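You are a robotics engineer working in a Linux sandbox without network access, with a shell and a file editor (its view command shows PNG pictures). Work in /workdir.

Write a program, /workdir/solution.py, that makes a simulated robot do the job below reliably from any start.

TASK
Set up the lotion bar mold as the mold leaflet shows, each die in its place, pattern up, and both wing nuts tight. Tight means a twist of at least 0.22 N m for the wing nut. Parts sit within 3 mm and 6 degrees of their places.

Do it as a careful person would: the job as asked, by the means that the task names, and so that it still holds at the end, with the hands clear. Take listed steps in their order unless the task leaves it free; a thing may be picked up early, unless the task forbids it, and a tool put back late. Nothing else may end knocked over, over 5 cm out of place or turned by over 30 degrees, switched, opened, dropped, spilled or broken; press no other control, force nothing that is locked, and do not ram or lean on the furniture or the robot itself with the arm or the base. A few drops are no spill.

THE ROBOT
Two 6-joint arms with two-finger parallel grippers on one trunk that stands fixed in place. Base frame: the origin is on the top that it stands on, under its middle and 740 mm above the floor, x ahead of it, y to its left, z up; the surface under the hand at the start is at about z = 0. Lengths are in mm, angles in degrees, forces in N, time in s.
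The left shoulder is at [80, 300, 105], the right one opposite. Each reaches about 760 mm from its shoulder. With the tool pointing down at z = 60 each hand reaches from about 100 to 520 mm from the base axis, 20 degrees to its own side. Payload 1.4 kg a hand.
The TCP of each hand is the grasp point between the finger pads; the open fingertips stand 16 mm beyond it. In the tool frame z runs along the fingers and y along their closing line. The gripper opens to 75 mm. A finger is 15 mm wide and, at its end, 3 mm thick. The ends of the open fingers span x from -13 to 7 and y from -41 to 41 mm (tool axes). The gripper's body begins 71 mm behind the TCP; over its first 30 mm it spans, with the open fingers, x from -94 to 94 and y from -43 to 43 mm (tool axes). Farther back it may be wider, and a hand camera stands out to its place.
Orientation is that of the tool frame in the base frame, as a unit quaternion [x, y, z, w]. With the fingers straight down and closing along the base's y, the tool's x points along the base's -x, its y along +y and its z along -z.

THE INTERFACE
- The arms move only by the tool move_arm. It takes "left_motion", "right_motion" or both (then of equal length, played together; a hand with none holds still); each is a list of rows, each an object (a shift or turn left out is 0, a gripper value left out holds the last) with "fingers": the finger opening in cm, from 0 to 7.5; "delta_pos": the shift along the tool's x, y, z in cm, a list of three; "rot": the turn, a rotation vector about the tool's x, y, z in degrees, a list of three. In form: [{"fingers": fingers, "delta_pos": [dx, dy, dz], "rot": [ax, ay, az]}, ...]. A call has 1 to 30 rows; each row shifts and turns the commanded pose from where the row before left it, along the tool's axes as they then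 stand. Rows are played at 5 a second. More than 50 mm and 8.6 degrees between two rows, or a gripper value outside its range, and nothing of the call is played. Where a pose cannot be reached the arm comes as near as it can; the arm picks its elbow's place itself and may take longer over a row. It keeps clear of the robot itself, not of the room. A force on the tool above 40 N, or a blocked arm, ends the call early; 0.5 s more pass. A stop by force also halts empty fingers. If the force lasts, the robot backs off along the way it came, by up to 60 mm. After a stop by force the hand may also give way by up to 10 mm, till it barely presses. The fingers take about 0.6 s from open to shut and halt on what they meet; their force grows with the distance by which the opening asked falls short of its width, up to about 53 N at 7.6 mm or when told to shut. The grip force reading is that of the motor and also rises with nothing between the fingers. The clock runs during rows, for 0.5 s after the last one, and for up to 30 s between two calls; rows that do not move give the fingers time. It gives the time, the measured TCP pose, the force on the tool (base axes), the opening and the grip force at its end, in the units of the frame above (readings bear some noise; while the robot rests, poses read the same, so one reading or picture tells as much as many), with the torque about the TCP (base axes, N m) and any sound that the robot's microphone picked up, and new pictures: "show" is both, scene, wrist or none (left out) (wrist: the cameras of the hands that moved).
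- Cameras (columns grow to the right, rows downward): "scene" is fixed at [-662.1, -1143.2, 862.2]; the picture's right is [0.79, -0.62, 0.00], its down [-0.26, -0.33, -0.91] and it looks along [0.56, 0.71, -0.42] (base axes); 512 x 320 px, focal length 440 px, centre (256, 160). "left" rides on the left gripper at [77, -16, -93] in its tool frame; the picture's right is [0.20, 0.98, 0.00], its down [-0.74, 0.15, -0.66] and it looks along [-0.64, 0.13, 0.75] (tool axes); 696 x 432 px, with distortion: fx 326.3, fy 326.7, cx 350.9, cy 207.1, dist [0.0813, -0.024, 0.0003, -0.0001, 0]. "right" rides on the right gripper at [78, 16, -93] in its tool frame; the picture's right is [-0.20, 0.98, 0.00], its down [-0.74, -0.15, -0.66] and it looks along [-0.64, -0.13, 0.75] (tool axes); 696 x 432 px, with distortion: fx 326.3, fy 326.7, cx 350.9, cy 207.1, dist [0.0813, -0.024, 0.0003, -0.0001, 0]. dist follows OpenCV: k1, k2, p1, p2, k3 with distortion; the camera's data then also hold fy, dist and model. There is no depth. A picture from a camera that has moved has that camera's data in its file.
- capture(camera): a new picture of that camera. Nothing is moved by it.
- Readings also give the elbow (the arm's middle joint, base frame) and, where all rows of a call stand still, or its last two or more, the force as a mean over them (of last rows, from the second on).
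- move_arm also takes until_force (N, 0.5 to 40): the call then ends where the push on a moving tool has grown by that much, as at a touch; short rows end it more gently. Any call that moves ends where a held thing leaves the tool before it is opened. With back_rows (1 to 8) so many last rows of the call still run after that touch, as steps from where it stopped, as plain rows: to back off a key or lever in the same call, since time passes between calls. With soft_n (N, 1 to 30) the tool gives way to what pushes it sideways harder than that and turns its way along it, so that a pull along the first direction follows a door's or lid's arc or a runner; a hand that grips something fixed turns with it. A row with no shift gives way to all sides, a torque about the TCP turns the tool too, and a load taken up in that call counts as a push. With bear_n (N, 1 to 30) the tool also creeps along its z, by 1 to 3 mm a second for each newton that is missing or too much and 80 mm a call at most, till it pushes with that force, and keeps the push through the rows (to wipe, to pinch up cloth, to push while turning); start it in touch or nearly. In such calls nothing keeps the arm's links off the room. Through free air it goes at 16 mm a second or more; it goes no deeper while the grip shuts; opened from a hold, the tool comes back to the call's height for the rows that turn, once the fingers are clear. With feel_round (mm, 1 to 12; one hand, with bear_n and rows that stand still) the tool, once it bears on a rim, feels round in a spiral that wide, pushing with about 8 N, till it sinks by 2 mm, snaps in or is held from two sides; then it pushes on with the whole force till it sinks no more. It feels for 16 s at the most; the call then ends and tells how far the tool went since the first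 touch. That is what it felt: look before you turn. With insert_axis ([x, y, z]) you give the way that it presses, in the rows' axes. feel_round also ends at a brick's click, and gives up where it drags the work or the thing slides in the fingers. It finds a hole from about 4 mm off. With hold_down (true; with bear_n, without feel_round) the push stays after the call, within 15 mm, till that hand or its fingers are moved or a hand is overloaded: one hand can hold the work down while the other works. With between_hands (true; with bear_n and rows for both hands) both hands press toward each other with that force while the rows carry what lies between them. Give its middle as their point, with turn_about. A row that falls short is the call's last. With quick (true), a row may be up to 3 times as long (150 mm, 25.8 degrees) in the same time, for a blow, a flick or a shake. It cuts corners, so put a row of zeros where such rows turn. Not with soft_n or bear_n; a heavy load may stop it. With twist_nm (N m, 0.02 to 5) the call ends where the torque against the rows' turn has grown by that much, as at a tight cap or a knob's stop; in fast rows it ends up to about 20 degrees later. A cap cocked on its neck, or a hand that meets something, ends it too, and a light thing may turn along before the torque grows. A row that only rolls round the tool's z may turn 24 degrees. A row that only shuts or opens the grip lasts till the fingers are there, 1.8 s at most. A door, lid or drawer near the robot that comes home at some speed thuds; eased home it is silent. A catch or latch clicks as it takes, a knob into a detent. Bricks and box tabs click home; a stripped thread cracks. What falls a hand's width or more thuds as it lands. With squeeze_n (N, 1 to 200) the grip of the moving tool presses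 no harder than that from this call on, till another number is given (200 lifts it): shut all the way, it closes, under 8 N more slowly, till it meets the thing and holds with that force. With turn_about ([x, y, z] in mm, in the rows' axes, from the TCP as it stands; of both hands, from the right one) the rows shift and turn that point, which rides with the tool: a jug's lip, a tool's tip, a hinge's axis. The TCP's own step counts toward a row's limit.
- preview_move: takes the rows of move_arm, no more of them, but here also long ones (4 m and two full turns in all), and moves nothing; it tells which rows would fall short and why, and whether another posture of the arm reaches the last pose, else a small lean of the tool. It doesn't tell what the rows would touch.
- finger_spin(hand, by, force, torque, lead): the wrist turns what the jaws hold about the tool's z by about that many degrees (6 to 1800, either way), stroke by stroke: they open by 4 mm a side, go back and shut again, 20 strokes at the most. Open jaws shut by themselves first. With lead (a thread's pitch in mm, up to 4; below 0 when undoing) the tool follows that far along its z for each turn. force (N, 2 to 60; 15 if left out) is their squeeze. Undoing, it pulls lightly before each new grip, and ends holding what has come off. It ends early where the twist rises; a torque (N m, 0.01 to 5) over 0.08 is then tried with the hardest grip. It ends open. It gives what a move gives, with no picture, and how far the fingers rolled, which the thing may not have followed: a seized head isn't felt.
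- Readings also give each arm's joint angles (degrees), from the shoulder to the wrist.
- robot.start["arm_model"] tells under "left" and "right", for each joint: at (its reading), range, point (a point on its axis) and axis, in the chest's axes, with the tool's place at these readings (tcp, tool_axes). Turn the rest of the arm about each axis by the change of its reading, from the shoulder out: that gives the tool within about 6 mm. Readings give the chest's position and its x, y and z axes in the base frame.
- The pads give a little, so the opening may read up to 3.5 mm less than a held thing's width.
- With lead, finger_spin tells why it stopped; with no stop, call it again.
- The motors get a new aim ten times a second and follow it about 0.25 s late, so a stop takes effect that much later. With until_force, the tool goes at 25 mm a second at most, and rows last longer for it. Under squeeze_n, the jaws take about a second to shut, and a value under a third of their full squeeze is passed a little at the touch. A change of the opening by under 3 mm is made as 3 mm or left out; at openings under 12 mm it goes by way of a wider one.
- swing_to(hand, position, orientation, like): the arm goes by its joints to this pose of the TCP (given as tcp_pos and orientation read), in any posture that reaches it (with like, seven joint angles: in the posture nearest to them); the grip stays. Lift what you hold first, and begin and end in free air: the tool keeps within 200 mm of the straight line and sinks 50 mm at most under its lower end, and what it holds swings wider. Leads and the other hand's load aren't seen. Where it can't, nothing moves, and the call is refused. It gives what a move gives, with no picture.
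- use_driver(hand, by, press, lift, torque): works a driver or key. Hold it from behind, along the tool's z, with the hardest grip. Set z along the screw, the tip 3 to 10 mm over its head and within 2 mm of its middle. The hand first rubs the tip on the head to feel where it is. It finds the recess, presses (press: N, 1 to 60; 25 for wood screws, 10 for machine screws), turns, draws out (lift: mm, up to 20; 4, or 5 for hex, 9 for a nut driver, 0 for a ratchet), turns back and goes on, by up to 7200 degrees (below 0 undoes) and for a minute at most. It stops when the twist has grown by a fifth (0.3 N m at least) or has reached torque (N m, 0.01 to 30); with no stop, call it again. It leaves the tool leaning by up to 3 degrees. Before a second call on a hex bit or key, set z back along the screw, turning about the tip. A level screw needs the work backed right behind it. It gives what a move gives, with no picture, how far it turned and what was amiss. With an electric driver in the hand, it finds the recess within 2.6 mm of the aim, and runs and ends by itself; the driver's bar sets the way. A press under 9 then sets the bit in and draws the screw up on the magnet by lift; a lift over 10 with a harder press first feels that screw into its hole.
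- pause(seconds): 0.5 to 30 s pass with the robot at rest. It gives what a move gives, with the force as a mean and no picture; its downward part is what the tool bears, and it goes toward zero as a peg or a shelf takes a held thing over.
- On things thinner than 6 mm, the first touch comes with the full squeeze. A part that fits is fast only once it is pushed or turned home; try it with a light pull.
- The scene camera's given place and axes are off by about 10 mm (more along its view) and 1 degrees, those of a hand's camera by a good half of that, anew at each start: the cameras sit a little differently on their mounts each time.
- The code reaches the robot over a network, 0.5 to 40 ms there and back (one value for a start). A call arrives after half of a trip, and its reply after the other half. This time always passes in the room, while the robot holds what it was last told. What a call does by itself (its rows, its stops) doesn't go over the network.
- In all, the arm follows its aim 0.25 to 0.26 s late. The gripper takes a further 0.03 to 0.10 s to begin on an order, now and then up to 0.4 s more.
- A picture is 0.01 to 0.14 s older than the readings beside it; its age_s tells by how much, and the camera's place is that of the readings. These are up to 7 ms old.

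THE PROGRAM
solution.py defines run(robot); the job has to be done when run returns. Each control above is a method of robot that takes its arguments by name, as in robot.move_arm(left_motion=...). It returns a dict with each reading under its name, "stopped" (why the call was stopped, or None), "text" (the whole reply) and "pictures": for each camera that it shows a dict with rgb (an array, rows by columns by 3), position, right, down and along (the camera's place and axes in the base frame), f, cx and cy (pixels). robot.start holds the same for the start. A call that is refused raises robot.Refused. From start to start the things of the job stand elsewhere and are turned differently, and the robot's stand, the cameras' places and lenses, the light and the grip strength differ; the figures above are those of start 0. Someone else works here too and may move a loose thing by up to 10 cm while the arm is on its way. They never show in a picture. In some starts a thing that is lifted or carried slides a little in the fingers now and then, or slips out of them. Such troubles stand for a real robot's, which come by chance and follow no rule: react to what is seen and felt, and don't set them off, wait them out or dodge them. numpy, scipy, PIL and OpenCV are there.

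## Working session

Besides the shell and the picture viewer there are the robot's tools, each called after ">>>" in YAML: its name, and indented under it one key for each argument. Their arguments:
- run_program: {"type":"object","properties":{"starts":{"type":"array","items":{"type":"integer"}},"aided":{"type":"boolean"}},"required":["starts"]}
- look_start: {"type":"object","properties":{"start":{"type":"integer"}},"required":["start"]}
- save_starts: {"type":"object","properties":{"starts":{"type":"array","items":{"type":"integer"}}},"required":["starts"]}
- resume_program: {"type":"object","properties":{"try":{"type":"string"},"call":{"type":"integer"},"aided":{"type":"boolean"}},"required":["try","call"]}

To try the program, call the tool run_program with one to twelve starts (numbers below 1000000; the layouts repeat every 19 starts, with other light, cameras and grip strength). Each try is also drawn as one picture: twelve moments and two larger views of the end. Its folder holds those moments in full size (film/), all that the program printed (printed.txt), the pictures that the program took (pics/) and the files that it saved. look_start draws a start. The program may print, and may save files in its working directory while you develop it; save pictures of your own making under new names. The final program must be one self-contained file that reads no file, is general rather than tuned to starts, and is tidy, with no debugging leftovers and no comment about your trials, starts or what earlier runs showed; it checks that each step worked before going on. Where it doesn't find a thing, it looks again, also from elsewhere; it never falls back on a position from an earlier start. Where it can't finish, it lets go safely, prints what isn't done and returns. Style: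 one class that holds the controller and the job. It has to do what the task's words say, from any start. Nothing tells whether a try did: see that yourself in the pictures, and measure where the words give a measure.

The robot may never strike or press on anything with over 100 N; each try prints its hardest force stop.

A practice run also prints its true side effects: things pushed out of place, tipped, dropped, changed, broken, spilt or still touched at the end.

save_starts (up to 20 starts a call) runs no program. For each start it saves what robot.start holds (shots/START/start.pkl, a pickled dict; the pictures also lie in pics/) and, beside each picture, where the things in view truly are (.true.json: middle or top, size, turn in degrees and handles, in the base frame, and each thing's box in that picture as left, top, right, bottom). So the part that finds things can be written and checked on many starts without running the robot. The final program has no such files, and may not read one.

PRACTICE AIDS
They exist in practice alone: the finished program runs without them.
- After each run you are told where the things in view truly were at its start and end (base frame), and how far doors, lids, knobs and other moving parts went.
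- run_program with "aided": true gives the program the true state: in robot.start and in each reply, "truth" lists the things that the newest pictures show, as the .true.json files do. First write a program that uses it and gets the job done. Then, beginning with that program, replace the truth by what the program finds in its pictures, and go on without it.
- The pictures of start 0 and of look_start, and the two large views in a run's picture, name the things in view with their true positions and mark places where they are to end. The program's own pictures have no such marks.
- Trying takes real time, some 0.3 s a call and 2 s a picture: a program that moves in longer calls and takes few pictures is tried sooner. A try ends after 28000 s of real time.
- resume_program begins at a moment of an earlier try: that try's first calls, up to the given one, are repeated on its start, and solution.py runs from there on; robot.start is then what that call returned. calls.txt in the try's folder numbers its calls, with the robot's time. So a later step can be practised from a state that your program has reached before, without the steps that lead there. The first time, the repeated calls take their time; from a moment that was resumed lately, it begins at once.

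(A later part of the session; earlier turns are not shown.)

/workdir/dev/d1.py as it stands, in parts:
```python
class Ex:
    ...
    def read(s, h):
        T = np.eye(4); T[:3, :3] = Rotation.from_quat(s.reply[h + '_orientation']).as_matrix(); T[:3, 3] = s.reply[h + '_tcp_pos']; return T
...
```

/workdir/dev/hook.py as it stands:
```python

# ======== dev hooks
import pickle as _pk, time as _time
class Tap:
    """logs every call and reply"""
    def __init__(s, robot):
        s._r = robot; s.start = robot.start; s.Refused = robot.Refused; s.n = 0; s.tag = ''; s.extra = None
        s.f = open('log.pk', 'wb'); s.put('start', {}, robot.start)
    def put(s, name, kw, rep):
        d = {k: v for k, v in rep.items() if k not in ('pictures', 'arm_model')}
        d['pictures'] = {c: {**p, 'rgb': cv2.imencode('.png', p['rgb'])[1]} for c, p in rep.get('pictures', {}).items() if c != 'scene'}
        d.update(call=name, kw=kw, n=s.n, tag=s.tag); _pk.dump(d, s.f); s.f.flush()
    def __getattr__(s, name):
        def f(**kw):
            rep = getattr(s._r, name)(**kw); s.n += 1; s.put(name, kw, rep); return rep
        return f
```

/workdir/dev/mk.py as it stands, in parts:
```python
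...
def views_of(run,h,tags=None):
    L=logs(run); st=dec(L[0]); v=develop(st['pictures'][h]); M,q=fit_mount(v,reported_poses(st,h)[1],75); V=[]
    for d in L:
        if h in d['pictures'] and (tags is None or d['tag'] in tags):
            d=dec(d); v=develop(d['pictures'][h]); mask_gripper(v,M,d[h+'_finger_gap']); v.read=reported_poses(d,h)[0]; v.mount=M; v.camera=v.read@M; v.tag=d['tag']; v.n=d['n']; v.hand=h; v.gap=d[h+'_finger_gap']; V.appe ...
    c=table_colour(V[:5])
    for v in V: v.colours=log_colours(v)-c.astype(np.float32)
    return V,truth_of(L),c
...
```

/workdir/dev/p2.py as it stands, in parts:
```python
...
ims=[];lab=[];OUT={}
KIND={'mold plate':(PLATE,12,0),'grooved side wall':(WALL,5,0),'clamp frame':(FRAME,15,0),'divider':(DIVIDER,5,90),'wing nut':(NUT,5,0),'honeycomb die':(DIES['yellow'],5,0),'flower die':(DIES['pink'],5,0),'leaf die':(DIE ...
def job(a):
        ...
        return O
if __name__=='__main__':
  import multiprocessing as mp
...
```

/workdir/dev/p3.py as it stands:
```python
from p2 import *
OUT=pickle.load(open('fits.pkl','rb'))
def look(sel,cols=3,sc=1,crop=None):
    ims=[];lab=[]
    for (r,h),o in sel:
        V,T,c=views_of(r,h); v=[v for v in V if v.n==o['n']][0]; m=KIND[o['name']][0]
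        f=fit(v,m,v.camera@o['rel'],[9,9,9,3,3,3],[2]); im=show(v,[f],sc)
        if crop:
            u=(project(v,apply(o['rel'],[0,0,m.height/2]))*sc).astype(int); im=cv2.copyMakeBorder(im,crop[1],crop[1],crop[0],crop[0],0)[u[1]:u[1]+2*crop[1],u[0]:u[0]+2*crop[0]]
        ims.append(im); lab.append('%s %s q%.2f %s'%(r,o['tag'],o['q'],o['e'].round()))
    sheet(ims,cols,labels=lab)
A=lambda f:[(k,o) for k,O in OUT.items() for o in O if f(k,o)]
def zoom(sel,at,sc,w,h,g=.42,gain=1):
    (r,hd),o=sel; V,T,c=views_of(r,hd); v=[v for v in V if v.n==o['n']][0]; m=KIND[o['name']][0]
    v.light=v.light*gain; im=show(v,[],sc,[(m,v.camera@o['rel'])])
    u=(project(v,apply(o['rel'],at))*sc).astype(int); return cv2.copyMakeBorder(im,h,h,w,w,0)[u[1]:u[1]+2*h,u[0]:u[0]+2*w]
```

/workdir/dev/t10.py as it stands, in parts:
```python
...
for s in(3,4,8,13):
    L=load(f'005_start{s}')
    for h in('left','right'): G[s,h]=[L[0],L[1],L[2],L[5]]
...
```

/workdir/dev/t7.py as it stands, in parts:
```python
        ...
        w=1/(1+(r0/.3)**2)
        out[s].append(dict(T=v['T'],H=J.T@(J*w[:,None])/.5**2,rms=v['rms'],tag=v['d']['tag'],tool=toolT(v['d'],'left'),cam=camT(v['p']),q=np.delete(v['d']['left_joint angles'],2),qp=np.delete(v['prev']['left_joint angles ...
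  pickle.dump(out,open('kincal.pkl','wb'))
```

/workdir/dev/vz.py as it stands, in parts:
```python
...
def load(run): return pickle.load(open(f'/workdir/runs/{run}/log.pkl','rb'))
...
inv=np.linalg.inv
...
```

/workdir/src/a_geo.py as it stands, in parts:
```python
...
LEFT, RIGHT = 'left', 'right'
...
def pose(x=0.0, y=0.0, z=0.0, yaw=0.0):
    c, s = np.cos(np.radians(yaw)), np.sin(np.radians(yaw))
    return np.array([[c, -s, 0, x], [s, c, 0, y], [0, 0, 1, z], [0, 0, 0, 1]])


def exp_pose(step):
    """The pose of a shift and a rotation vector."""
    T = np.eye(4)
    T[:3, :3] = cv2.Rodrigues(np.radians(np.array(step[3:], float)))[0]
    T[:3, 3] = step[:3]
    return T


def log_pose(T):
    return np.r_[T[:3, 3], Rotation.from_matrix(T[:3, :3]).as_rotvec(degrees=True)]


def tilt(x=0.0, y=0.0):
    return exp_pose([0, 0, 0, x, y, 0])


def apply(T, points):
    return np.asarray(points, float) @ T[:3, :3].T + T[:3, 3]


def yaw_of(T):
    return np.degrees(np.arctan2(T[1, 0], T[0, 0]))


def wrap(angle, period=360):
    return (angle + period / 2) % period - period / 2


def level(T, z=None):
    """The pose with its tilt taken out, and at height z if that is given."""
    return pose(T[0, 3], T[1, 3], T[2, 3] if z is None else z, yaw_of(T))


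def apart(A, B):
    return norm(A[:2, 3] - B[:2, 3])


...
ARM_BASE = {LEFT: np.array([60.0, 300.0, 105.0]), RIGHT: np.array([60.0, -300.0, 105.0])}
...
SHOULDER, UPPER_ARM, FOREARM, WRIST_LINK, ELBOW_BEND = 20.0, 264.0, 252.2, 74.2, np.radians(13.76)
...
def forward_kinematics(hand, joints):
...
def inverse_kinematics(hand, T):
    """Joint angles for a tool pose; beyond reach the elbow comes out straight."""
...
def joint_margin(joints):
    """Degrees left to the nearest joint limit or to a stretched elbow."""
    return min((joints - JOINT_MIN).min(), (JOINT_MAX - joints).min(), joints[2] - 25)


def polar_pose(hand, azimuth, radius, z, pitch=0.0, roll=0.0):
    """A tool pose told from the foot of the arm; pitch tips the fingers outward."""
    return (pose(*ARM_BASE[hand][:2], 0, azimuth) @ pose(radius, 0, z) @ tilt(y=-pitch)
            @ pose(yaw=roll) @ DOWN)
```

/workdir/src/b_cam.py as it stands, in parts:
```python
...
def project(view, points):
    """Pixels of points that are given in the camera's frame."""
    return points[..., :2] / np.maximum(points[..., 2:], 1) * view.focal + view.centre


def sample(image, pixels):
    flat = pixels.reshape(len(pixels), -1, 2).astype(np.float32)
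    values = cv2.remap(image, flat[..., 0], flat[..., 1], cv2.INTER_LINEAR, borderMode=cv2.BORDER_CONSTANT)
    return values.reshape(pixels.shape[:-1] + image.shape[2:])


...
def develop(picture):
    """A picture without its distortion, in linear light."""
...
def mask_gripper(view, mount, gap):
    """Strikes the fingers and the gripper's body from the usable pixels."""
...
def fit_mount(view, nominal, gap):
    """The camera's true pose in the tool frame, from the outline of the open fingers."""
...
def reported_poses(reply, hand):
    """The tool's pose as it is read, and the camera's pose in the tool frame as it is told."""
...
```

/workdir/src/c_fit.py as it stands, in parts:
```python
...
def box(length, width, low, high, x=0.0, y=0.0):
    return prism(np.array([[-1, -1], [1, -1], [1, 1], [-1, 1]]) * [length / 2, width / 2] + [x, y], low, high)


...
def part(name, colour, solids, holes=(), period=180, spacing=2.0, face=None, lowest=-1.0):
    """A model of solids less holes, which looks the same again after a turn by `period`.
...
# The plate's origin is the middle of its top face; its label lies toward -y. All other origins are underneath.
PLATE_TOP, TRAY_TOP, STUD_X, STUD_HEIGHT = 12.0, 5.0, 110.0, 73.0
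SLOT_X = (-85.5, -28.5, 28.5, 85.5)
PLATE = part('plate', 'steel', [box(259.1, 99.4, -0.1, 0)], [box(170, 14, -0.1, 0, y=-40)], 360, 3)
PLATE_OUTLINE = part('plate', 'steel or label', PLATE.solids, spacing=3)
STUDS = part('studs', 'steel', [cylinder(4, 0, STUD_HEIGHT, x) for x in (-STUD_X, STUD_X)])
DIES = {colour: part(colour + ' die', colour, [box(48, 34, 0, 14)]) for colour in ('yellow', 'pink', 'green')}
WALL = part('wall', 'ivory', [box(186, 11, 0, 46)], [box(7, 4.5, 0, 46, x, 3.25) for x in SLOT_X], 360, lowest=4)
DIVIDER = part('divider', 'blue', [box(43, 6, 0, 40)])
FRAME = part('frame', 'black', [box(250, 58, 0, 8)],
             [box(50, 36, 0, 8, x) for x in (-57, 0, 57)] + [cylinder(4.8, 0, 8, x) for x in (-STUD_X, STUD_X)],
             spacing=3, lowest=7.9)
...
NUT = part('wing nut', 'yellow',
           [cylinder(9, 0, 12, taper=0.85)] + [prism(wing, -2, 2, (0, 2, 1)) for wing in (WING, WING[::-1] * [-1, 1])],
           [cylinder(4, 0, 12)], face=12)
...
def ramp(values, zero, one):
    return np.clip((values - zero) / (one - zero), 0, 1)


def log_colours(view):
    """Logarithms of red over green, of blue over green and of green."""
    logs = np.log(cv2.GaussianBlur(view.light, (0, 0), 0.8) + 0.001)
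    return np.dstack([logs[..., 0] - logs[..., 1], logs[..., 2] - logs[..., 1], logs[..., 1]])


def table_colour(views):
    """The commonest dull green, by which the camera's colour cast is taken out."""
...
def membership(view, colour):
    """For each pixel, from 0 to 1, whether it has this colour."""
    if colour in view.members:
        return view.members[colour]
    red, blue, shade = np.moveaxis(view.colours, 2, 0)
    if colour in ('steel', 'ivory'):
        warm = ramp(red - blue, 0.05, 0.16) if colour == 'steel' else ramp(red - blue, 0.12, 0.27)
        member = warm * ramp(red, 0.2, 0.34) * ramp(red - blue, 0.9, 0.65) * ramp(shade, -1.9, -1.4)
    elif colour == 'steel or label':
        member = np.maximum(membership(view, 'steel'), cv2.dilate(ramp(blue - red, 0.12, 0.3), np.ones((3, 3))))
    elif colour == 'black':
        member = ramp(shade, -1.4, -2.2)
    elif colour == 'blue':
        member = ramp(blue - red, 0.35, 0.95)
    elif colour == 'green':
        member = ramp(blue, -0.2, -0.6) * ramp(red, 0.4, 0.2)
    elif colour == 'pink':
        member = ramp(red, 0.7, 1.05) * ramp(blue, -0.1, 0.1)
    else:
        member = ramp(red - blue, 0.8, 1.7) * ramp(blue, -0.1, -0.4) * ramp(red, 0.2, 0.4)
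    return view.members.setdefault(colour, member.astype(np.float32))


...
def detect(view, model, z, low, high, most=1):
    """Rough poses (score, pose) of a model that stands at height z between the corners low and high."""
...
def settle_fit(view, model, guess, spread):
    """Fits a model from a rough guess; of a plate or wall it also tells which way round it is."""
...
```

```bash
cd /workdir; python3 - <<'E'
s=open('src/c_fit.py').read()
s=s.replace("SLOT_X = (-85.5, -28.5, 28.5, 85.5)","BOSS_X, SLOT_X = (-56.4, 0.0, 56.4), (-84.6, -28.2, 28.2, 84.6)")
s=s.replace("y=-40)], 360, 3)","y=-40)], 360, 3, lowest=-0.05)").replace("PLATE.solids, spacing=3)","PLATE.solids, spacing=3, lowest=-0.05)")
s=s.replace("box(186, 11, 0, 46)], [box(7, 4.5, 0, 46, x, 3.25)","box(186.3, 11, 0, 46)], [box(7.2, 4, 0, 46, x, 3.5)")
s=s.replace("box(50, 36, 0, 8, x) for x in (-57, 0, 57)","box(50.3, 36, 0, 8, x) for x in BOSS_X")
open('src/c_fit.py','w').write(s)
E
cd dev; export OMP_NUM_THREADS=1 OPENBLAS_NUM_THREADS=1; python3 p2.py >/dev/null; cat > p5.py <<'E'
from p3 import *
def lever(q):
    q=np.radians(q); f=FOREARM*np.sin(q[1]+q[2]-ELBOW_BEND); u=UPPER_ARM*np.sin(q[1])
    return np.array([0,(u*3.2+f*2)/1000,f*2/1000,0,0,0])
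def true_pose(h,read,x):
    q=inverse_kinematics(h,read); T=forward_kinematics(h,q+x[:6]+lever(q)*[0,x[13],x[14],0,0,0]); T[2,3]+=x[6]; return T
def W_of(o): return np.linalg.cholesky(inv(inv(o['H']*2+np.eye(6)*1e-4)+np.diag([.4,.4,.4,.1,.1,.1])**2)).T
def cal(k):
    r,h=k; O=[o for o in OUT[k] if o['ok'] and o['q']>.75 and abs(wrap(o['e'][5]))<20 and o['dist']<420 and o['seen']>.5]
    ids=sorted({(o['name'],o['k']) for o in O}); Ws=[W_of(o) for o in O]; ns={o['n']:o for o in O}
    def errs(x):
        C={n:true_pose(h,o['read'],x)@exp_pose(x[7:13])@o['mount'] for n,o in ns.items()}; E=[]
        for o in O:
            j=ids.index((o['name'],o['k'])); d=x[16+3*j:19+3*j]; E.append(log_pose(inv(C[o['n']]@o['rel'])@o['P0']@pose(d[0],d[1],x[15]*(o['name']=='mold plate'),d[2])))
        return np.array(E)
    pr=np.r_[[3]*6,10,.5,.3,.7,.3,.3,.3,2,2,5,[.4,.4,.4]*len(ids)]
    res=least_squares(lambda x:np.r_[np.concatenate([W@e for W,e in zip(Ws,errs(x))]),x/pr],np.zeros(len(pr)),loss='soft_l1',max_nfev=25)
    E=errs(res.x); big=np.array([o['name'] in('mold plate',) or h==RIGHT and 'die' in o['name'] for o in O])
    return k,res.x[:16],res.cost/len(O),np.median(abs(E[big]),0),{n:np.median(E[[o['name']==n for o in O]],0) for n in {o['name'] for o in O}}
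if __name__=='__main__':
    import multiprocessing as mp
    R=mp.Pool(2).map(cal,sorted(OUT,key=lambda k:k[1]),1)
    for k,x,c,e,_ in R: print(k[0][9:],k[1][0],'c%.1f'%c,x[:7].round(1),x[13:].round(1),e)
    for h in(LEFT,RIGHT):
        X=np.array([x for k,x,*_ in R if k[1]==h]); print(X.mean(0),'\n',X.std(0))
        for n in KIND:
            e=[r[4][n] for r in R if r[0][1]==h and n in r[4]]
            if e: print('  ',n,np.median(e,0))
    pickle.dump({k:x for k,x,*_ in R},open('cal.pkl','wb'))
E
time python3 p5.py
```

```text
20 l c4.7 [ 0.4  0.5 -0.2  0.5 -0.1 -2.3 -2.4] [-0.4 -0.6  2.9] [0.29 0.22 0.08 0.14 0.23 0.09]
22 l c8.5 [ 0.4 -1.9  2.7 -4.1  0.8 -1.5  6.9] [0.8 0.1 5. ] [0.29 0.68 0.35 0.11 0.15 0.07]
23 l c15.4 [-0.9 -3.   1.  -2.4 -1.7 -1.5 -2.5] [ 1.8 -0.1  5.6] [1.   0.56 0.3  0.4  0.25 0.16]
24 l c10.5 [ 0.2  2.6 -2.   3.8 -0.1  1.2 -2.7] [-1.4 -0.4  5.1] [0.35 0.33 0.15 0.12 0.07 0.08]
25 l c13.7 [-0.2  0.2 -0.2  1.2 -0.5  1.  -1.6] [-0.3  0.7  5.7] [0.54 0.39 0.19 0.74 0.45 0.13]
27 l c10.6 [-1.3  0.7 -0.2  0.7 -2.4  1.6  3.1] [-0.3  0.6  6.2] [0.56 0.3  0.5  0.1  0.12 0.11]
28 l c7.1 [-0.  -2.5  1.  -1.5  0.6 -0.9 -0.7] [1.3 0.4 5.9] [0.54 0.3  0.09 0.18 0.31 0.08]
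29 l c21.1 [ 2.2  4.5 -2.8  6.6  1.4  2.8 -3.2] [-2.  -1.1  4.2] [0.94 0.42 0.3  0.14 0.09 0.05]
31 l c9.9 [ 0.3  0.2 -0.3  1.   0.  -2.3 -4.5] [ 0.1 -0.6  2.2] [0.41 0.5  0.2  0.27 0.24 0.09]
32 l c7.1 [ 0.3  1.4 -1.1  1.7  0.4  2.1 -0.7] [-0.7 -0.1  5.8] [0.42 0.35 0.31 0.43 0.15 0.07]
35 l c4.3 [ 0.6 -1.   0.5 -0.8  1.5  0.4 -0.3] [0.4 0.2 5.1] [0.27 0.35 0.17 0.12 0.13 0.08]
36 l c7.4 [-0.6  1.2 -0.7  1.8 -0.5  3.7 -1.9] [-0.8  0.2  3.6] [0.63 0.61 0.41 0.27 0.14 0.06]
19 l c13.8 [ -0.3  -3.8  -1.7  -0.4  -0.4   3.6 -13.3] [1.6 3.  2.7] [0.5  0.68 0.68 0.54 0.19 0.13]
21 l c5.0 [ 0.  -0.4  0.6 -0.2 -0.9 -3.9  1.2] [ 0.4 -0.5  6. ] [0.24 0.2  0.23 0.18 0.11 0.09]
26 l c5.3 [-0.1 -1.1 -0.1 -0.8 -1.  -2.2  0.4] [0.7 1.1 5.7] [0.5  0.32 0.15 0.16 0.23 0.08]
20 r c12.8 [-0.5  2.  -0.5  0.5  0.9  0.   6.6] [-1.4  0.8 -0. ] [0.7  0.44 1.55 0.67 0.78 0.31]
22 r c9.2 [ 1.5  1.1 -0.8  0.6  3.4  1.6  2.6] [-1.2  1.  -0. ] [0.74 0.59 0.97 0.26 0.7  0.21]
23 r c10.0 [-0.3 -0.4  2.  -1.8 -0.9  1.1  5.9] [ 0.5 -1.5  0. ] [0.66 0.84 1.42 0.28 0.54 0.21]
24 r c9.4 [ 0.9  0.6  0.6 -0.5  2.2  1.6  2.2] [-0.5 -0.4  8.4] [0.4  0.51 1.1  0.47 0.59 0.26]
25 r c9.5 [ 0.4  0.2 -4.   1.3  1.4  2.2 -1.3] [-0.5  6.2  9. ] [0.84 0.34 0.75 0.3  0.73 0.43]
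27 r c17.0 [ 0.7 -1.5  0.9 -4.2  0.6 -1.   4.4] [ 1.3  0.8 -0. ] [0.49 0.68 0.87 0.19 0.74 0.23]
28 r c14.1 [-0.7  0.1  0.6 -3.  -2.8  1.4  4.2] [ 0.6 -0.6 -0. ] [0.57 0.94 0.48 0.27 0.47 0.17]
29 r c9.8 [-0.5  0.1  1.  -1.1 -0.1  5.3  3.2] [ 0.  -0.2  0. ] [0.39 0.83 0.9  0.37 0.44 0.22]
31 r c7.9 [ 0.5 -0.2  0.6 -0.6  1.3  3.   2.7] [ 0.4 -0.2 -0. ] [0.49 0.33 0.64 0.36 0.67 0.23]
32 r c9.4 [ 0.3  0.3  0.6 -0.6  0.1 -1.2  2.2] [ 0.1 -0.9  5.5] [0.59 0.45 0.6  0.35 0.73 0.48]
35 r c9.5 [ 0.   0.5  0.3 -0.7 -0.4 -1.5  3.7] [-0.2  0.6 -0. ] [0.55 0.58 0.88 0.27 0.71 0.31]
36 r c12.8 [ 1.1 -1.4 -0.5 -2.   0.6  0.5  2.4] [ 1.   3.4 -0. ] [0.46 0.86 1.01 0.37 0.39 0.23]
19 r c12.2 [0.  1.5 1.6 0.5 2.3 1.3 3.8] [-1.5 -2.3  0. ] [0.67 0.57 1.12 0.42 0.81 0.26]
21 r c15.2 [ 0.3 -2.2  1.9 -2.6 -0.6  2.5  1.9] [1.4 0.2 2.1] [1.35 1.1  1.03 0.65 0.54 0.11]
26 r c15.9 [-1.7  0.9  1.6  1.8 -0.9  5.   2.5] [-1.1 -3.1 13.4] [1.02 0.41 1.35 0.21 0.91 0.14]
[ 0.08 -0.17 -0.23  0.47 -0.19  0.11 -1.48 -0.09  0.12 -0.21  0.05 -0.21 -0.04  0.09  0.2   4.77] 
 [0.76 2.11 1.32 2.45 1.02 2.3  4.15 0.32 0.4  0.13 0.14 0.19 0.14 1.04 0.95 1.28]
   mold plate [ 0.13  0.06 -0.02  0.07  0.    0.05]
   grooved side wall [ 0.04  0.32  0.57  0.95 -0.4  -0.16]
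   clamp frame [ 0.03  0.08  0.26 -0.24  0.28 -0.02]
   leaf die [-0.05 -0.19 -0.46  0.16 -0.08 -0.03]
[ 0.13  0.1   0.4  -0.83  0.47  1.45  3.13 -0.37  0.23 -1.56 -0.3   0.16 -0.12 -0.07  0.26  2.57] 
 [0.77 1.1  1.44 1.62 1.49 1.94 1.78 0.73 0.24 1.04 0.33 0.32 0.1  0.93 2.15 4.23]
   mold plate [ 2.73 -0.48 -0.44 -0.01 -0.11 -0.06]
   divider [-4.18 -0.43  6.01 -0.08  0.73  0.1 ]
   wing nut [ 1.35 -2.52 -3.9  -0.73 -0.36  0.76]
   honeycomb die [ 0.01  0.16  0.23 -0.06 -0.15 -0.  ]
   flower die [-0.06  0.39  0.73 -0.34  0.62 -0.14]
   leaf die [ 0.17 -0.09 -0.99 -0.02 -0.45  0.08]
real	0m33.817s
user	1m4.639s
sys	0m0.064s
```

```bash
cd /workdir/dev; export OMP_NUM_THREADS=1 OPENBLAS_NUM_THREADS=1; cat > p6.py <<'E'
from mk import *
import vz
def job(s):
    L=vz.load(f'005_start{s}'); h=LEFT; st=L[0]; M,q=fit_mount(develop(st['pictures'][h]),reported_poses(st,h)[1],75); V=[]; O=[]
    for i,d in enumerate(L):
        if d['tag'] in('plate','rep'):
            v=develop(d['pictures'][h]); mask_gripper(v,M,d[h+'_finger_gap']); v.read=reported_poses(d,h)[0]; v.camera=v.read@M; v.prev=reported_poses(L[i-1],h)[0]; v.d=d; V.append(v)
    c=table_colour(V[:6]); t=[t for t in st['truth'] if t['name']=='mold plate'][0]; P0=pose(*t['centre'][:2],17,t['yaw']); H=[];B=[]
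    for v in V:
        v.colours=log_colours(v)-c.astype(np.float32); f=settle_fit(v,PLATE,P0,[30,30,20,4,4,8])
        if f.quality>.85 and abs(log_pose(inv(P0)@f.pose)[5])<15:
            O.append(dict(rel=inv(v.camera)@f.pose,H=f.information,read=v.read,prev=v.prev,mount=M,P0=P0,tag=v.d['tag'],F=v.d['left_contact_force'],Tq=v.d['left_ft_torque'],q=np.delete(v.d['left_joint angles'],2),age=v.d['pictures'][h]['age_s']))
            S=inv(v.camera)@f.pose; eye=inv(S)[:3,3]
            # profiles: down the near side face, and up the studs
            for sg in(-1,1):
                if eye[1]*sg>95:
                    u=project(v,apply(S,[[[x,sg*50,-z] for z in np.arange(6,26,.5)] for x in range(-100,101,10)])); ok=sample(v.clear,u).min(1)>.99
                    if ok.sum()>8: B.append(norm(np.diff(np.median(sample(v.colours,u)[ok],0),axis=0),axis=1))
                d=(np.array([sg*110,0,0])-eye)*[1,1,0]; d=d/norm(d)*4
                u=project(v,apply(S,[[[sg*110+d[0],d[1],z] for z in np.arange(58,80,.5)]]))
                if sample(v.clear,u).min()>.99: g=norm(np.diff(sample(v.light,u)[0],axis=0),axis=1); H.append(58.25+.5*g.argmax())
    print(s,len(O),len(V),'stud',np.percentile(H,[25,50,75]),'thick',6.25+.5*np.mean(B,0).argmax(),len(B))
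    return O
import multiprocessing as mp
pickle.dump(mp.Pool(2).map(job,(3,4,8,13)),open('kin2.pkl','wb'))
E
python3 p6.py; cat > p7.py <<'E'
from mk import *
D=pickle.load(open('kin2.pkl','rb'))
def W_of(o): return np.linalg.cholesky(inv(inv(o['H']*2+np.eye(6)*1e-4)+np.diag([.3,.3,.3,.08,.08,.08])**2)).T
def job(O):
    out=[]; Ws=[W_of(o) for o in O]
    for o in O: o['q']=inverse_kinematics(LEFT,o['read']); o['qp']=inverse_kinematics(LEFT,o['prev'])
    for mode in('','sag','tilt','back','sin','sag back','sag tilt back','sag back sin tilt'):
        def errs(x):
            E=[]
            for o in O:
                q=o['q']; dq=x[:6].copy(); r=np.radians(q); f=FOREARM*np.sin(r[1]+r[2]-ELBOW_BEND)-220; u=UPPER_ARM*np.sin(r[1])-60
                if 'sag' in mode: dq+=[0,x[16]*(u*3.2+f*2)/1000,x[17]*f*2/1000,x[18]*np.sin(r[1:4].sum())+x[19]*(np.cos(r[5])-.5),x[20]*np.sin(r[5])+x[21]*np.cos(r[4]),0]
                if 'back' in mode: dq+=x[22:28]*np.tanh((q-o['qp'])/.5)
                if 'sin' in mode: dq+=x[30:36]*(q-[30,15,100,65,90,0])/50
                T=forward_kinematics(LEFT,q+dq); T[2,3]+=x[6]
                if 'tilt' in mode: T=pose(300,150)@tilt(*x[28:30])@pose(-300,-150)@T
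                E.append(log_pose(inv(T@exp_pose(x[7:13])@o['mount']@o['rel'])@o['P0']@pose(x[13],x[14],0,x[15])))
            return np.array(E)
        pr=np.r_[[3]*6,10,.5,.3,.7,.3,.3,.3,.4,.4,.4,[2]*6,[.5]*6,1,1,[1]*6]
        res=least_squares(lambda x:np.r_[np.concatenate([W@e for W,e in zip(Ws,errs(x))]),x/pr],np.zeros(36),loss='soft_l1',max_nfev=20); x=res.x
        out.append('%-18s c%.0f %s'%(mode,res.cost,errs(x).std(0))+(' %s'%x[:13].round(1) if mode=='' else '\n      %s %s %s %s %s'%(x[:7].round(1),x[16:22].round(1),x[22:28],x[28:30],x[30:].round(1)) if 'sin tilt' in mode else ''))
    return '\n'.join(out)
import multiprocessing as mp
print(*mp.Pool(2).map(job,D),sep='\n\n')
E
python3 p7.py
```

```text
4 14 32 stud [60.75 61.75 67.75] thick 6.25 0
13 31 31 stud [60.88 66.25 77.62] thick 6.25 0
3 31 31 stud [61.38 64.   66.75] thick 6.25 0
8 32 32 stud [59.75 61.25 61.75] thick 6.25 0
                   c125 [0.63 0.51 0.32 0.18 0.17 0.13] [ 2.3 -0.4 -0.6 -2.   0.9 -1.9 -8.6 -1.5 -0.  -5.8  0.  -0.1  0. ]
sag                c111 [0.63 0.49 0.3  0.16 0.19 0.13]
tilt               c118 [0.63 0.51 0.18 0.2  0.17 0.12]
back               c100 [0.55 0.35 0.31 0.18 0.16 0.12]
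sin                c110 [0.64 0.5  0.33 0.17 0.16 0.15]
sag back           c89 [0.55 0.33 0.27 0.14 0.19 0.13]
sag tilt back      c83 [0.52 0.35 0.17 0.15 0.17 0.12]
sag back sin tilt  c75 [0.53 0.33 0.19 0.16 0.17 0.14]
      [ 1.5 -1.1 -0.8 -0.8  0.5 -2.1 -7. ] [ 0.7 -0.  -0.3 -0.3  0.4  0.8] [-0.1  -0.02 -0.01 -0.03 -0.04 -0.02] [ 0.2  -0.41] [ 0.7  0.2 -0.2 -1.3 -0.2 -0.1]

                   c79 [0.78 0.33 0.64 0.16 0.2  0.15] [  1.6  -1.1  -1.4  -1.1  -1.5  -0.8 -14.7  -1.6  -0.2  -4.4   0.   -0.1   0.2]
sag                c61 [0.95 0.4  0.76 0.2  0.33 0.16]
tilt               c74 [0.8  0.33 0.37 0.24 0.16 0.14]
back               c63 [0.43 0.33 0.62 0.2  0.2  0.14]
sin                c54 [0.78 0.35 0.61 0.17 0.23 0.17]
sag back           c48 [0.56 0.26 0.78 0.19 0.36 0.15]
sag tilt back      c31 [0.49 0.21 0.4  0.16 0.27 0.16]
sag back sin tilt  c24 [0.34 0.21 0.32 0.17 0.23 0.14]
      [ 0.1 -0.7 -0.3 -0.9 -2.3 -1.1 -3.7] [ 1.7  0.1 -0.1 -0.   0.5  0.5] [-0.01 -0.01 -0.01 -0.04 -0.15  0.05] [-0.32 -1.93] [ 1.   0.4  0.  -0.7 -0.1 -0.1]

                   c101 [0.52 0.33 0.55 0.14 0.15 0.12] [ -1.9  -0.5   0.4   1.2  -2.2   2.2 -10.2  -0.9  -0.2  -8.    0.    0.1   0.1]
sag                c79 [0.54 0.26 0.51 0.13 0.14 0.12]
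tilt               c85 [0.54 0.29 0.28 0.18 0.14 0.11]
back               c89 [0.47 0.34 0.56 0.14 0.13 0.12]
sin                c80 [0.54 0.28 0.54 0.15 0.14 0.13]
sag back           c70 [0.45 0.29 0.53 0.15 0.14 0.12]
sag tilt back      c52 [0.45 0.21 0.22 0.17 0.12 0.11]
sag back sin tilt  c52 [0.44 0.21 0.22 0.18 0.12 0.11]
      [-2.3  0.9 -0.5  1.2 -2.7  1.8  1. ] [ 0.  -0.   1.6 -0.2  0.2  0.7] [-0.06 -0.02 -0.   -0.02 -0.04 -0.01] [ 0.07 -0.9 ] [-0.1 -0.   0.1  0.1 -0.2  0. ]

                   c108 [0.52 0.6  0.41 0.21 0.16 0.15] [-0.5  0.3  0.6  0.5  0.4  1.8  0.3 -0.6 -0.  -3.  -0.   0.1  0. ]
sag                c88 [0.39 0.6  0.37 0.17 0.15 0.15]
tilt               c97 [0.53 0.61 0.21 0.19 0.16 0.14]
back               c84 [0.45 0.45 0.42 0.21 0.14 0.14]
sin                c96 [0.44 0.6  0.39 0.17 0.17 0.14]
sag back           c70 [0.41 0.44 0.36 0.16 0.13 0.14]
sag tilt back      c58 [0.35 0.47 0.15 0.17 0.11 0.14]
sag back sin tilt  c55 [0.32 0.46 0.13 0.17 0.11 0.12]
      [-0.9 -1.   0.9  0.1 -0.   1.8 -1.4] [ 0.2  0.   2.3 -0.2  0.1  0.2] [-0.1  -0.02  0.   -0.03 -0.04 -0.  ] [1.1  0.56] [ 0.5  0.2  0.2  0.8 -0.  -0.1]
numpy/_core/fromnumeric.py:3860: RuntimeWarning: Mean of empty slice.
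  return _methods._mean(a, axis=axis, dtype=dtype,
numpy/_core/_methods.py:144: RuntimeWarning: invalid value encountered in scalar divide
  ret = ret.dtype.type(ret / rcount)
numpy/_core/fromnumeric.py:3860: RuntimeWarning: Mean of empty slice.
  return _methods._mean(a, axis=axis, dtype=dtype,
numpy/_core/_methods.py:144: RuntimeWarning: invalid value encountered in scalar divide
  ret = ret.dtype.type(ret / rcount)
```

```bash
cd /workdir; python3 - <<'E'
s=open('src/c_fit.py').read()
s=s.replace("PLATE_TOP, TRAY_TOP, STUD_X, STUD_HEIGHT = 12.0, 5.0, 110.0, 73.0","PLATE_TOP, TRAY_TOP, RAIL_TOP, STUD_X, STUD_HEIGHT = 16.0, 5.0, 15.0, 110.0, 69.0")
s=s.replace("DIVIDER = part('divider', 'blue', [box(43, 6, 0, 40)])","DIVIDER = part('divider', 'blue', [box(42.8, 5.9, 0, 40)], lowest=8)")
s=s.replace("""    elif colour == 'black':""","""    elif colour == 'table':
        member = ramp(np.hypot(red, blue), 0.24, 0.16)
    elif colour == 'black':""")
open('src/c_fit.py','w').write(s)
s=open('src/a_geo.py').read()
s=s.replace('''def polar_pose(''','''# How large an arm's errors may be: joint zeros, sag of two joints, height and tilt of its foot, camera mount.
ERROR_SPREAD = np.array([1.5, 1.5, 1.5, 2.5, 2, 2.5, 0.7, 0.7, 5, 0.5, 0.5, 0.4, 0.2, 0.5, 0.25, 0.25, 0.25])


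def true_pose(hand, read, errors):
    """Where the tool is when its pose is read as `read`."""
    joints = inverse_kinematics(hand, read)
    upper = UPPER_ARM * np.sin(np.radians(joints[1])) - 60
    fore = FOREARM * np.sin(np.radians(joints[1] + joints[2]) - ELBOW_BEND) - 220
    sag = [0, errors[6] * (upper + 0.6 * fore) / 300, errors[7] * fore / 500, 0, 0, 0]
    foot = pose(*ARM_BASE[hand][:2]) @ exp_pose([0, 0, *errors[8:11], 0]) @ pose(*-ARM_BASE[hand][:2])
    return foot @ forward_kinematics(hand, joints + errors[:6] + sag) @ inv(forward_kinematics(hand, joints)) @ read


def motor_pose(hand, T, errors):
    """The pose to ask for so that the tool truly comes to T."""
    read = T
    for _ in range(3):
        read = T @ inv(true_pose(hand, read, errors)) @ read
    return read


def polar_pose(''')
s+='''
def bearing(hand, T):
    """Azimuth and radius of a pose, told from the foot of the arm."""
    x, y = T[:2, 3] - ARM_BASE[hand][:2]
    return np.degrees(np.arctan2(y, x)), np.hypot(x, y)

'''
open('src/a_geo.py','w').write(s)
E
cat > src/d_ctl.py <<'E'

# ---------------------------------------------------------------- the job

OPEN = 75.0
LOOSE = [30, 30, 20, 4, 4, 8]  # how far a part may be from its guess before the arm is calibrated
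LYING = [20, 20, 3, 0.7, 0.7, 8]  # and after, when it rests on something level
# Where the hands look about from: azimuth, radius, height and pitch.
LOOKOUTS = {LEFT: [(-30, 240, 170, 7), (-65, 190, 170, 7), (-30, 150, 170, 9), (35, 150, 170, 9), (35, 250, 170, 7)],
            RIGHT: [(5, 240, 170, 7), (10, 150, 170, 9), (50, 160, 170, 9), (40, 270, 170, 7)]}
WORKSPACE = (70, -420), (490, 680)


class MoldJob:
    """Drives the arms and builds the mold. RuntimeError stands for a step that cannot be done."""

    def __init__(self, robot):
        self.robot = robot
        self.reply = robot.start
        hands = LEFT, RIGHT
        self.aim = {hand: reported_poses(self.reply, hand)[0] for hand in hands}  # as the motors count it
        self.errors = {hand: np.zeros(len(ERROR_SPREAD)) for hand in hands}
        self.sightings = {hand: [] for hand in hands}
        self.surveys = {hand: [] for hand in hands}
        self.held = {hand: None for hand in hands}  # (model, its pose in the tool frame)
        self.mount, self.cast = {}, {}
        self.plate = None
        self.placed = []  # (model, its pose in the plate's frame)

    # ------------------------------------------------------------ moving

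    def tool(self, hand):
        return true_pose(hand, reported_poses(self.reply, hand)[0], self.errors[hand])

    def aimed(self, hand):
        return true_pose(hand, self.aim[hand], self.errors[hand])

    def gap(self, hand):
        return self.reply[hand + '_finger_gap']

    def joints_for(self, hand, T):
        return inverse_kinematics(hand, motor_pose(hand, T, self.errors[hand]))

    def reaches(self, hand, T, margin=2):
        return joint_margin(self.joints_for(hand, T)) > margin

    def leaned(self, hand, T):
        """The pose, with the fingers tipped outward as far as it takes to reach it."""
        pivot = pose(*T[:3, 3], bearing(hand, T)[0])
        for pitch in range(0, 45, 2):
            tipped = pivot @ tilt(y=-pitch) @ inv(pivot) @ T
            if self.reaches(hand, tipped):
                return tipped
        raise RuntimeError(f'the {hand} hand cannot reach {T[:3, 3].round()}')

    def play(self, hand, motor_poses, fingers=None, **options):
        """Runs through the poses, one a row. Tells whether all of them were played."""
        for first in range(0, len(motor_poses), 30):
            path = [self.aim[hand]] + motor_poses[first:first + 30]
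            steps = [log_pose(inv(a) @ b).round(5) for a, b in zip(path, path[1:])]
            grip = {} if fingers is None else {'fingers': float(np.clip(fingers, 0, OPEN)) / 10}
            rows = [{'delta_pos': (step[:3] / 10).tolist(), 'rot': step[3:].tolist(), **grip} for step in steps]
            self.reply = self.robot.move_arm(**{hand + '_motion': rows}, **options)
            if self.reply['stopped'] or any(key.startswith(hand + ' hand') for key in self.reply):
                self.aim[hand] = reported_poses(self.reply, hand)[0]
                return False
            self.aim[hand] = path[-1]
        return True

    def straight(self, hand, *targets, step=20.0, **options):
        """Goes in straight lines through the targets, by `step` mm a row."""
        path = [self.aim[hand]]
        for target in targets:
            start, end = path[-1], motor_pose(hand, target, self.errors[hand])
            change = log_pose(inv(start) @ end)
            count = int(max(norm(change[:3]) / step, norm(change[3:]) / min(step, 7))) + 1
            path += [start @ exp_pose(change * k / count) for k in range(1, count + 1)]
        return self.play(hand, path[1:], **options)

    def swing(self, hand, target, **options):
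        """Goes to the target by the joints, which keeps the wrist's roll within its range."""
        start, end = inverse_kinematics(hand, self.aim[hand]), self.joints_for(hand, target)
        change = abs(end - start)
        count = int(max((change[0] + change[5] + change[4] + abs((end - start)[1:4].sum())) / 7.5,
                        (change[0] + change[1] + change[2]) / 5)) + 1
        return self.play(hand, [forward_kinematics(hand, start + (end - start) * k / count)
                                for k in range(1, count + 1)], **options)

    def travel(self, hand, target, fingers=None):
        """Goes up, across and down to the target, above the studs and whatever else stands about."""
        hanging = 17.0
        if self.held[hand]:
            model, grip = self.held[hand]
            hanging = max(hanging, apply(grip, model.corners)[:, 2].max())
        height = hanging + (100 if hand == LEFT else 75)

        def above(T):
            return self.leaned(hand, pose(z=max(0, height - T[2, 3])) @ T)

        for _ in range(3):
            here = self.aimed(hand)
            done = here[2, 3] > height - 3 or self.straight(hand, above(here), step=25)
            done = done and self.swing(hand, above(target), fingers=fingers)
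            if done and (target[2, 3] >= height or self.straight(hand, target, step=25)):
                return
        raise RuntimeError(f'the {hand} hand is blocked on its way')

    def settle(self, hand, target, within=0.4):
        """Creeps to a nearby target till the readings agree with it. The tool must touch nothing."""
        for _ in range(4):
            miss = log_pose(inv(self.tool(hand)) @ target)
            if norm(miss[:3]) < within and norm(miss[3:]) < within:
                break
            self.aim[hand] = reported_poses(self.reply, hand)[0]
            self.straight(hand, target, target, step=10)

    def set_fingers(self, hand, opening, **options):
        self.play(hand, [self.aim[hand]] * 2, opening, **options)

    # ------------------------------------------------------------ looking

    def look(self, hand):
        self.reply = self.robot.capture(camera=hand)
        view = develop(self.reply['pictures'][hand])
        view.read = reported_poses(self.reply, hand)[0]
        mask_gripper(view, self.mount[hand], self.gap(hand))
        if hand in self.cast:
            self.ready(hand, view)
        return view

    def ready(self, hand, view):
        """Gives a view its camera's pose and its colours, by the calibration as it stands."""
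        view.camera = self.camera(hand, view.read, self.errors[hand])
        if not hasattr(view, 'colours'):
            view.colours = (log_colours(view) - self.cast[hand]).astype(np.float32)
        return view

    def camera(self, hand, read, errors):
        return true_pose(hand, read, errors) @ exp_pose(errors[11:]) @ self.mount[hand]

    def find_mount(self, hand):
        for lookout in LOOKOUTS[hand]:
            self.travel(hand, self.leaned(hand, polar_pose(hand, *lookout)), OPEN)
            self.reply = self.robot.capture(camera=hand)
            nominal = reported_poses(self.reply, hand)[1]
            self.mount[hand], quality = fit_mount(develop(self.reply['pictures'][hand]), nominal, self.gap(hand))
            if quality > 0.7:
                return
        raise RuntimeError(f'the {hand} camera does not show the fingers')

    def survey(self, hand, turn=0):
        """Looks over this hand's side of the table, from lookouts that are turned by `turn`."""
        views = []
        for azimuth, *rest in LOOKOUTS[hand]:
            self.travel(hand, self.leaned(hand, polar_pose(hand, azimuth + turn, *rest)), OPEN)
            views.append(self.look(hand))
        self.cast.setdefault(hand, table_colour(views))
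        self.surveys[hand] = [self.ready(hand, view) for view in views]

    def candidates(self, view, model, z, region=WORKSPACE, spread=LYING):
        """Good fits of a model that rests at about height z in the view."""
        fits = [settle_fit(view, model, guess, spread)
                for score, guess in detect(view, model, z, *region, most=5) if score > 0.4]
        return [found for found in fits if found.quality > 0.68 and found.seen > 0.45]

    def calibrate(self, hand):
        """Finds the arm's errors from all sightings of things that lay still at a known height."""
        sightings, count = self.sightings[hand], len(ERROR_SPREAD)
        keys = list(dict.fromkeys(sighting.key for sighting in sightings))
        first = [next(sighting.pose for sighting in sightings if sighting.key == key) for key in keys]
        floor = np.diag([0.4, 0.4, 0.4, 0.12, 0.12, 0.12]) ** 2
        weights = [np.linalg.cholesky(inv(inv(sighting.information + 1e-4 * np.eye(6)) + floor)).T for sighting in sightings]

        def misses(x):
            places = {key: T @ pose(dx, dy, 0, turn) for key, T, (dx, dy, turn) in zip(keys, first, x[count:].reshape(-1, 3))}
            off = np.array([weight @ log_pose(inv(self.camera(hand, sighting.read, x[:count]) @ sighting.seen) @ places[sighting.key])
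                            for weight, sighting in zip(weights, sightings)])
            return np.r_[(off / (1 + (off ** 2).sum(1, keepdims=True) / 25) ** 0.25).ravel(), x[:count] / ERROR_SPREAD]

        start = np.r_[self.errors[hand], np.zeros(3 * len(keys))]
        self.errors[hand] = least_squares(misses, start, max_nfev=20).x[:count]
        for view in self.surveys[hand]:
            self.ready(hand, view)

    def study(self, hand, models, z, stations):
        """Looks at things that lie together from several sides, and calibrates the arm on them."""
        for attempt in range(3):
            if attempt:
                self.survey(hand, 15 * (-1) ** attempt)
            found = [(fitted.quality * fitted.seen, fitted.pose) for view in self.surveys[hand]
                     for model in models for fitted in self.candidates(view, model, z, spread=LOOSE)]
            if not found:
                continue
            places = np.array([T[:2, 3] for _, T in found])
            azimuth, radius = bearing(hand, pose(*np.median(places, axis=0)))
            batch, good = len(self.sightings[hand]), 0
            for turn, shift, *rest in stations:
                self.travel(hand, self.leaned(hand, polar_pose(hand, azimuth + turn, max(radius + shift, 150), *rest)))
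                view = self.look(hand)
                before = len(self.sightings[hand])
                for model in models:
                    for fitted in self.candidates(view, model, z, spread=LOOSE)[:1]:
                        self.note(hand, (batch, model.name), view, model, fitted, z)
                if len(self.sightings[hand]) > before:
                    good += 1
                    self.calibrate(hand)
            if good >= len(stations) - 2 and good >= 2:
                return
        raise RuntimeError(f'the {hand} hand does not find the {models[0].name}')

    def note(self, hand, name, view, model, fitted, z):
        """Keeps a sighting; a thing that has been moved since counts as another thing."""
        key, T, information = (name, len(self.sightings[hand])), fitted.pose, fitted.information
        for earlier in self.sightings[hand]:
            turn = wrap(yaw_of(T) - yaw_of(earlier.pose))
            if earlier.key[0] == name and apart(T, earlier.pose) < 25 and abs(wrap(turn, model.period)) < 8:
                key = earlier.key
                if abs(turn) > 90:
                    flip = np.diag([-1, -1, 1, -1, -1, 1])
                    T, information = T @ pose(yaw=180), flip @ information @ flip
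                break
        self.sightings[hand].append(SimpleNamespace(key=key, read=view.read, seen=inv(view.camera) @ T,
                                                    information=information, pose=level(T, z)))

    def get_bearings(self):
        for hand in RIGHT, LEFT:
            self.find_mount(hand)
            self.survey(hand)
        self.study(RIGHT, list(DIES.values()), TRAY_TOP,
                   [(0, -20, 120, 0, 0), (15, 20, 80, 0, 70), (-15, 20, 80, 0, -70), (0, 10, 70, 0, 0), (0, -60, 120, 20, 0)])
        self.travel(RIGHT, polar_pose(RIGHT, 0, 250, 130))
        self.study(LEFT, [FRAME], RAIL_TOP, [(0, -60, 130, 6, 0), (0, -20, 90, 0, 30), (0, -10, 90, 0, -30)])
        self.study(LEFT, [PLATE], PLATE_TOP,
                   [(0, 0, 135, 0, 0), (0, -20, 125, 0, 80), (0, -20, 125, 0, -80), (0, -70, 170, 18, 0), (-15, 20, 120, 0, 30), (15, -40, 120, 0, -30)])
E
cat >> dev/hook.py <<'E'

import glob as _glob, os as _os, traceback as _tb
np.set_printoptions(suppress=True, linewidth=200, precision=2)
_LOG = open('dev.txt', 'a') if _os.path.basename(_os.getcwd()) not in ('dev', 'workdir', 'src') else None
def say(*a):
    print(*a, file=_LOG, flush=True)
def _models():
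    return {m.name: m for m in [PLATE, WALL, FRAME, DIVIDER, NUT, STUDS, *DIES.values()]}
class _P(_pk.Pickler):
    def persistent_id(s, o):
        return o.name if isinstance(o, SimpleNamespace) and hasattr(o, 'solids') else None
class _U(_pk.Unpickler):
    def persistent_load(s, n): return _models()[n]
def checkpoint(job, name, keep_views=True):
    d = {k: v for k, v in vars(job).items() if k not in ('robot', 'reply')}
    for h in d['surveys']:
        for v in d['surveys'][h]: v.members = {}
    if not keep_views: d['surveys'] = {h: [] for h in d['surveys']}
    _P(open(f'ck_{job.robot.n}_{name}.pkl', 'wb')).dump((job.robot.n, d)); say('CHECKPOINT', job.robot.n, name, 't', job.reply['time'])
def restore(robot, path):
    job = MoldJob(robot); robot.n, d = _U(open(_glob.glob('/workdir/runs/' + path)[0], 'rb')).load(); vars(job).update(d); return job
def truths(job, name):
    return [(t['centre'], t['yaw'], t['tilt'], t['foot_top_z']) for t in job.reply.get('truth', []) if name in t['name']]
E
cat > dev/x1.py <<'E'

def run(robot):
    job = MoldJob(Tap(robot))
    try:
        job.get_bearings()
        for h in (LEFT, RIGHT):
            say(h, job.errors[h], [(s.key[0][1][:3], s.key[1]) for s in job.sightings[h]])
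            for s in job.sightings[h]:
                T = job.camera(h, s.read, job.errors[h]) @ s.seen; say('  ', s.key, T[:3, 3], log_pose(inv(level(T)) @ T)[3:5], round(yaw_of(T), 2))
        checkpoint(job, 'cal')
    except Exception:
        say(_tb.format_exc()); print('FAILED')
E
cat > build.sh <<'E'
#!/bin/sh
cd /workdir; if [ -n "$1" ]; then cat src/[a-y]_*.py dev/hook.py "$@" > solution.py; else cat src/[a-z]_*.py > solution.py; fi; python3 -c "import solution"
E
chmod +x build.sh; ./build.sh dev/x1.py
```

```text
(no output)
```

>>> run_program:
  starts: [20,22,21]
  aided: true

```text
start 20: the program ran to its end; ended at 3 s after 2 calls; force stops 0; side effects: none; picture: runs/009_start20/film.png
truly, at the start (base frame, mm): mold plate middle [293.0, 201.0, 43.0], turned 55.0 degrees; honeycomb die middle [230.0, -126.0, 12.0], turned -85.0 degrees; flower die middle [238.0, -213.0, 12.0], turned -85.0 degrees; leaf die middle [222.0, -38.0, 12.0], turned -85.0 degrees; grooved side wall middle [290.0, 531.0, 28.0], turned -86.0 degrees; grooved side wall middle [360.0, 536.0, 28.0], turned -86.0 degrees; divider middle [380.0, -13.0, 25.0], turned -85.0 degrees; divider middle [386.0, -78.0, 25.0], turned -85.0 degrees; divider middle [392.0, -144.0, 25.0], turned -85.0 degrees; divider middle [398.0, -210.0, 25.0], turned -85.0 degrees; clamp frame middle [450.0, 543.0, 19.0], turned -86.0 degrees; wing nut middle [300.0, -69.0, 16.0], turned -85.0 degrees; wing nut middle [309.0, -169.0, 16.0], turned -85.0 degrees; mold die tray middle [309.0, -118.0, 7.0], turned -85.0 degrees; mold leaflet middle [637.0, 430.0, 133.0], turned -90.0 degrees; mold wall tray middle [375.0, 537.0, 8.0], turned -86.0 degrees
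truly, at the end (base frame, mm): mold plate middle [293.0, 201.0, 43.0], turned 55.0 degrees; honeycomb die middle [230.0, -126.0, 12.0], turned -85.0 degrees; flower die middle [238.0, -213.0, 12.0], turned -85.0 degrees; leaf die middle [222.0, -38.0, 12.0], turned -85.0 degrees; grooved side wall middle [290.0, 531.0, 28.0], turned -86.0 degrees; grooved side wall middle [360.0, 536.0, 28.0], turned -86.0 degrees; divider middle [380.0, -13.0, 25.0], turned -85.0 degrees; divider middle [386.0, -78.0, 25.0], turned -85.0 degrees; divider middle [392.0, -144.0, 25.0], turned -85.0 degrees; divider middle [398.0, -210.0, 25.0], turned -85.0 degrees; clamp frame middle [450.0, 543.0, 19.0], turned -86.0 degrees; wing nut middle [300.0, -69.0, 16.0], turned -85.0 degrees; wing nut middle [309.0, -169.0, 16.0], turned -85.0 degrees; mold die tray middle [309.0, -118.0, 7.0], turned -85.0 degrees; mold leaflet middle [637.0, 430.0, 133.0], turned -90.0 degrees; mold wall tray middle [375.0, 537.0, 8.0], turned -86.0 degrees
FAILED

start 22: the program ran to its end; ended at 3 s after 2 calls; force stops 0; side effects: none; picture: runs/009_start22/film.png
truly, at the start (base frame, mm): mold plate middle [334.0, 129.0, 43.0], turned 22.0 degrees; honeycomb die middle [219.0, -239.0, 12.0], turned -89.0 degrees; flower die middle [221.0, -327.0, 12.0], turned -89.0 degrees; leaf die middle [217.0, -151.0, 12.0], turned -89.0 degrees; grooved side wall middle [260.0, 481.0, 28.0], turned -108.0 degrees; grooved side wall middle [326.0, 459.0, 28.0], turned -108.0 degrees; divider middle [377.0, -137.0, 25.0], turned -89.0 degrees; divider middle [378.0, -203.0, 25.0], turned -89.0 degrees; divider middle [380.0, -269.0, 25.0], turned -89.0 degrees; divider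 middle [381.0, -335.0, 25.0], turned -89.0 degrees; clamp frame middle [411.0, 431.0, 19.0], turned -108.0 degrees; wing nut middle [293.0, -187.0, 16.0], turned -89.0 degrees; wing nut middle [295.0, -287.0, 16.0], turned -89.0 degrees; mold die tray middle [299.0, -237.0, 7.0], turned -89.0 degrees; mold wall tray middle [340.0, 454.0, 8.0], turned -108.0 degrees; mold leaflet middle [637.0, 330.0, 133.0], turned -90.0 degrees
truly, at the end (base frame, mm): mold plate middle [334.0, 129.0, 43.0], turned 22.0 degrees; honeycomb die middle [219.0, -239.0, 12.0], turned -89.0 degrees; flower die middle [221.0, -327.0, 12.0], turned -89.0 degrees; leaf die middle [217.0, -151.0, 12.0], turned -89.0 degrees; grooved side wall middle [260.0, 481.0, 28.0], turned -108.0 degrees; grooved side wall middle [326.0, 459.0, 28.0], turned -108.0 degrees; divider middle [377.0, -137.0, 25.0], turned -89.0 degrees; divider middle [378.0, -203.0, 25.0], turned -89.0 degrees; divider middle [380.0, -269.0, 25.0], turned -89.0 degrees; divider middle [381.0, -335.0, 25.0], turned -89.0 degrees; clamp frame middle [411.0, 431.0, 19.0], turned -108.0 degrees; wing nut middle [293.0, -187.0, 16.0], turned -89.0 degrees; wing nut middle [295.0, -287.0, 16.0], turned -89.0 degrees; mold die tray middle [299.0, -237.0, 7.0], turned -89.0 degrees; mold wall tray middle [340.0, 454.0, 8.0], turned -108.0 degrees; mold leaflet middle [637.0, 330.0, 133.0], turned -90.0 degrees
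FAILED

start 21: the program ran to its end; ended at 3 s after 2 calls; force stops 0; side effects: none; picture: runs/009_start21/film.png
truly, at the start (base frame, mm): mold plate middle [371.0, 74.0, 43.0], turned 169.0 degrees; honeycomb die middle [238.0, -203.0, 12.0], turned -104.0 degrees; flower die middle [216.0, -288.0, 12.0], turned -104.0 degrees; leaf die middle [259.0, -118.0, 12.0], turned -104.0 degrees; grooved side wall middle [249.0, 430.0, 28.0], turned -91.0 degrees; grooved side wall middle [319.0, 429.0, 28.0], turned -91.0 degrees; divider middle [417.0, -147.0, 25.0], turned -104.0 degrees; divider middle [401.0, -211.0, 25.0], turned -104.0 degrees; divider middle [384.0, -275.0, 25.0], turned -104.0 degrees; divider middle [368.0, -339.0, 25.0], turned -104.0 degrees; clamp frame middle [409.0, 427.0, 19.0], turned -91.0 degrees; wing nut middle [323.0, -173.0, 16.0], turned -104.0 degrees; wing nut middle [298.0, -270.0, 16.0], turned -104.0 degrees; mold die tray middle [315.0, -223.0, 7.0], turned -104.0 degrees; mold wall tray middle [334.0, 429.0, 8.0], turned -91.0 degrees; mold leaflet middle [629.0, 339.0, 133.0], turned -90.0 degrees
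truly, at the end (base frame, mm): mold plate middle [371.0, 74.0, 43.0], turned 169.0 degrees; honeycomb die middle [238.0, -203.0, 12.0], turned -104.0 degrees; flower die middle [216.0, -288.0, 12.0], turned -104.0 degrees; leaf die middle [259.0, -118.0, 12.0], turned -104.0 degrees; grooved side wall middle [249.0, 430.0, 28.0], turned -91.0 degrees; grooved side wall middle [319.0, 429.0, 28.0], turned -91.0 degrees; divider middle [417.0, -147.0, 25.0], turned -104.0 degrees; divider middle [401.0, -211.0, 25.0], turned -104.0 degrees; divider middle [384.0, -275.0, 25.0], turned -104.0 degrees; divider middle [368.0, -339.0, 25.0], turned -104.0 degrees; clamp frame middle [409.0, 427.0, 19.0], turned -91.0 degrees; wing nut middle [323.0, -173.0, 16.0], turned -104.0 degrees; wing nut middle [298.0, -270.0, 16.0], turned -104.0 degrees; mold die tray middle [315.0, -223.0, 7.0], turned -104.0 degrees; mold wall tray middle [334.0, 429.0, 8.0], turned -91.0 degrees; mold leaflet middle [629.0, 339.0, 133.0], turned -90.0 degrees
FAILED
```

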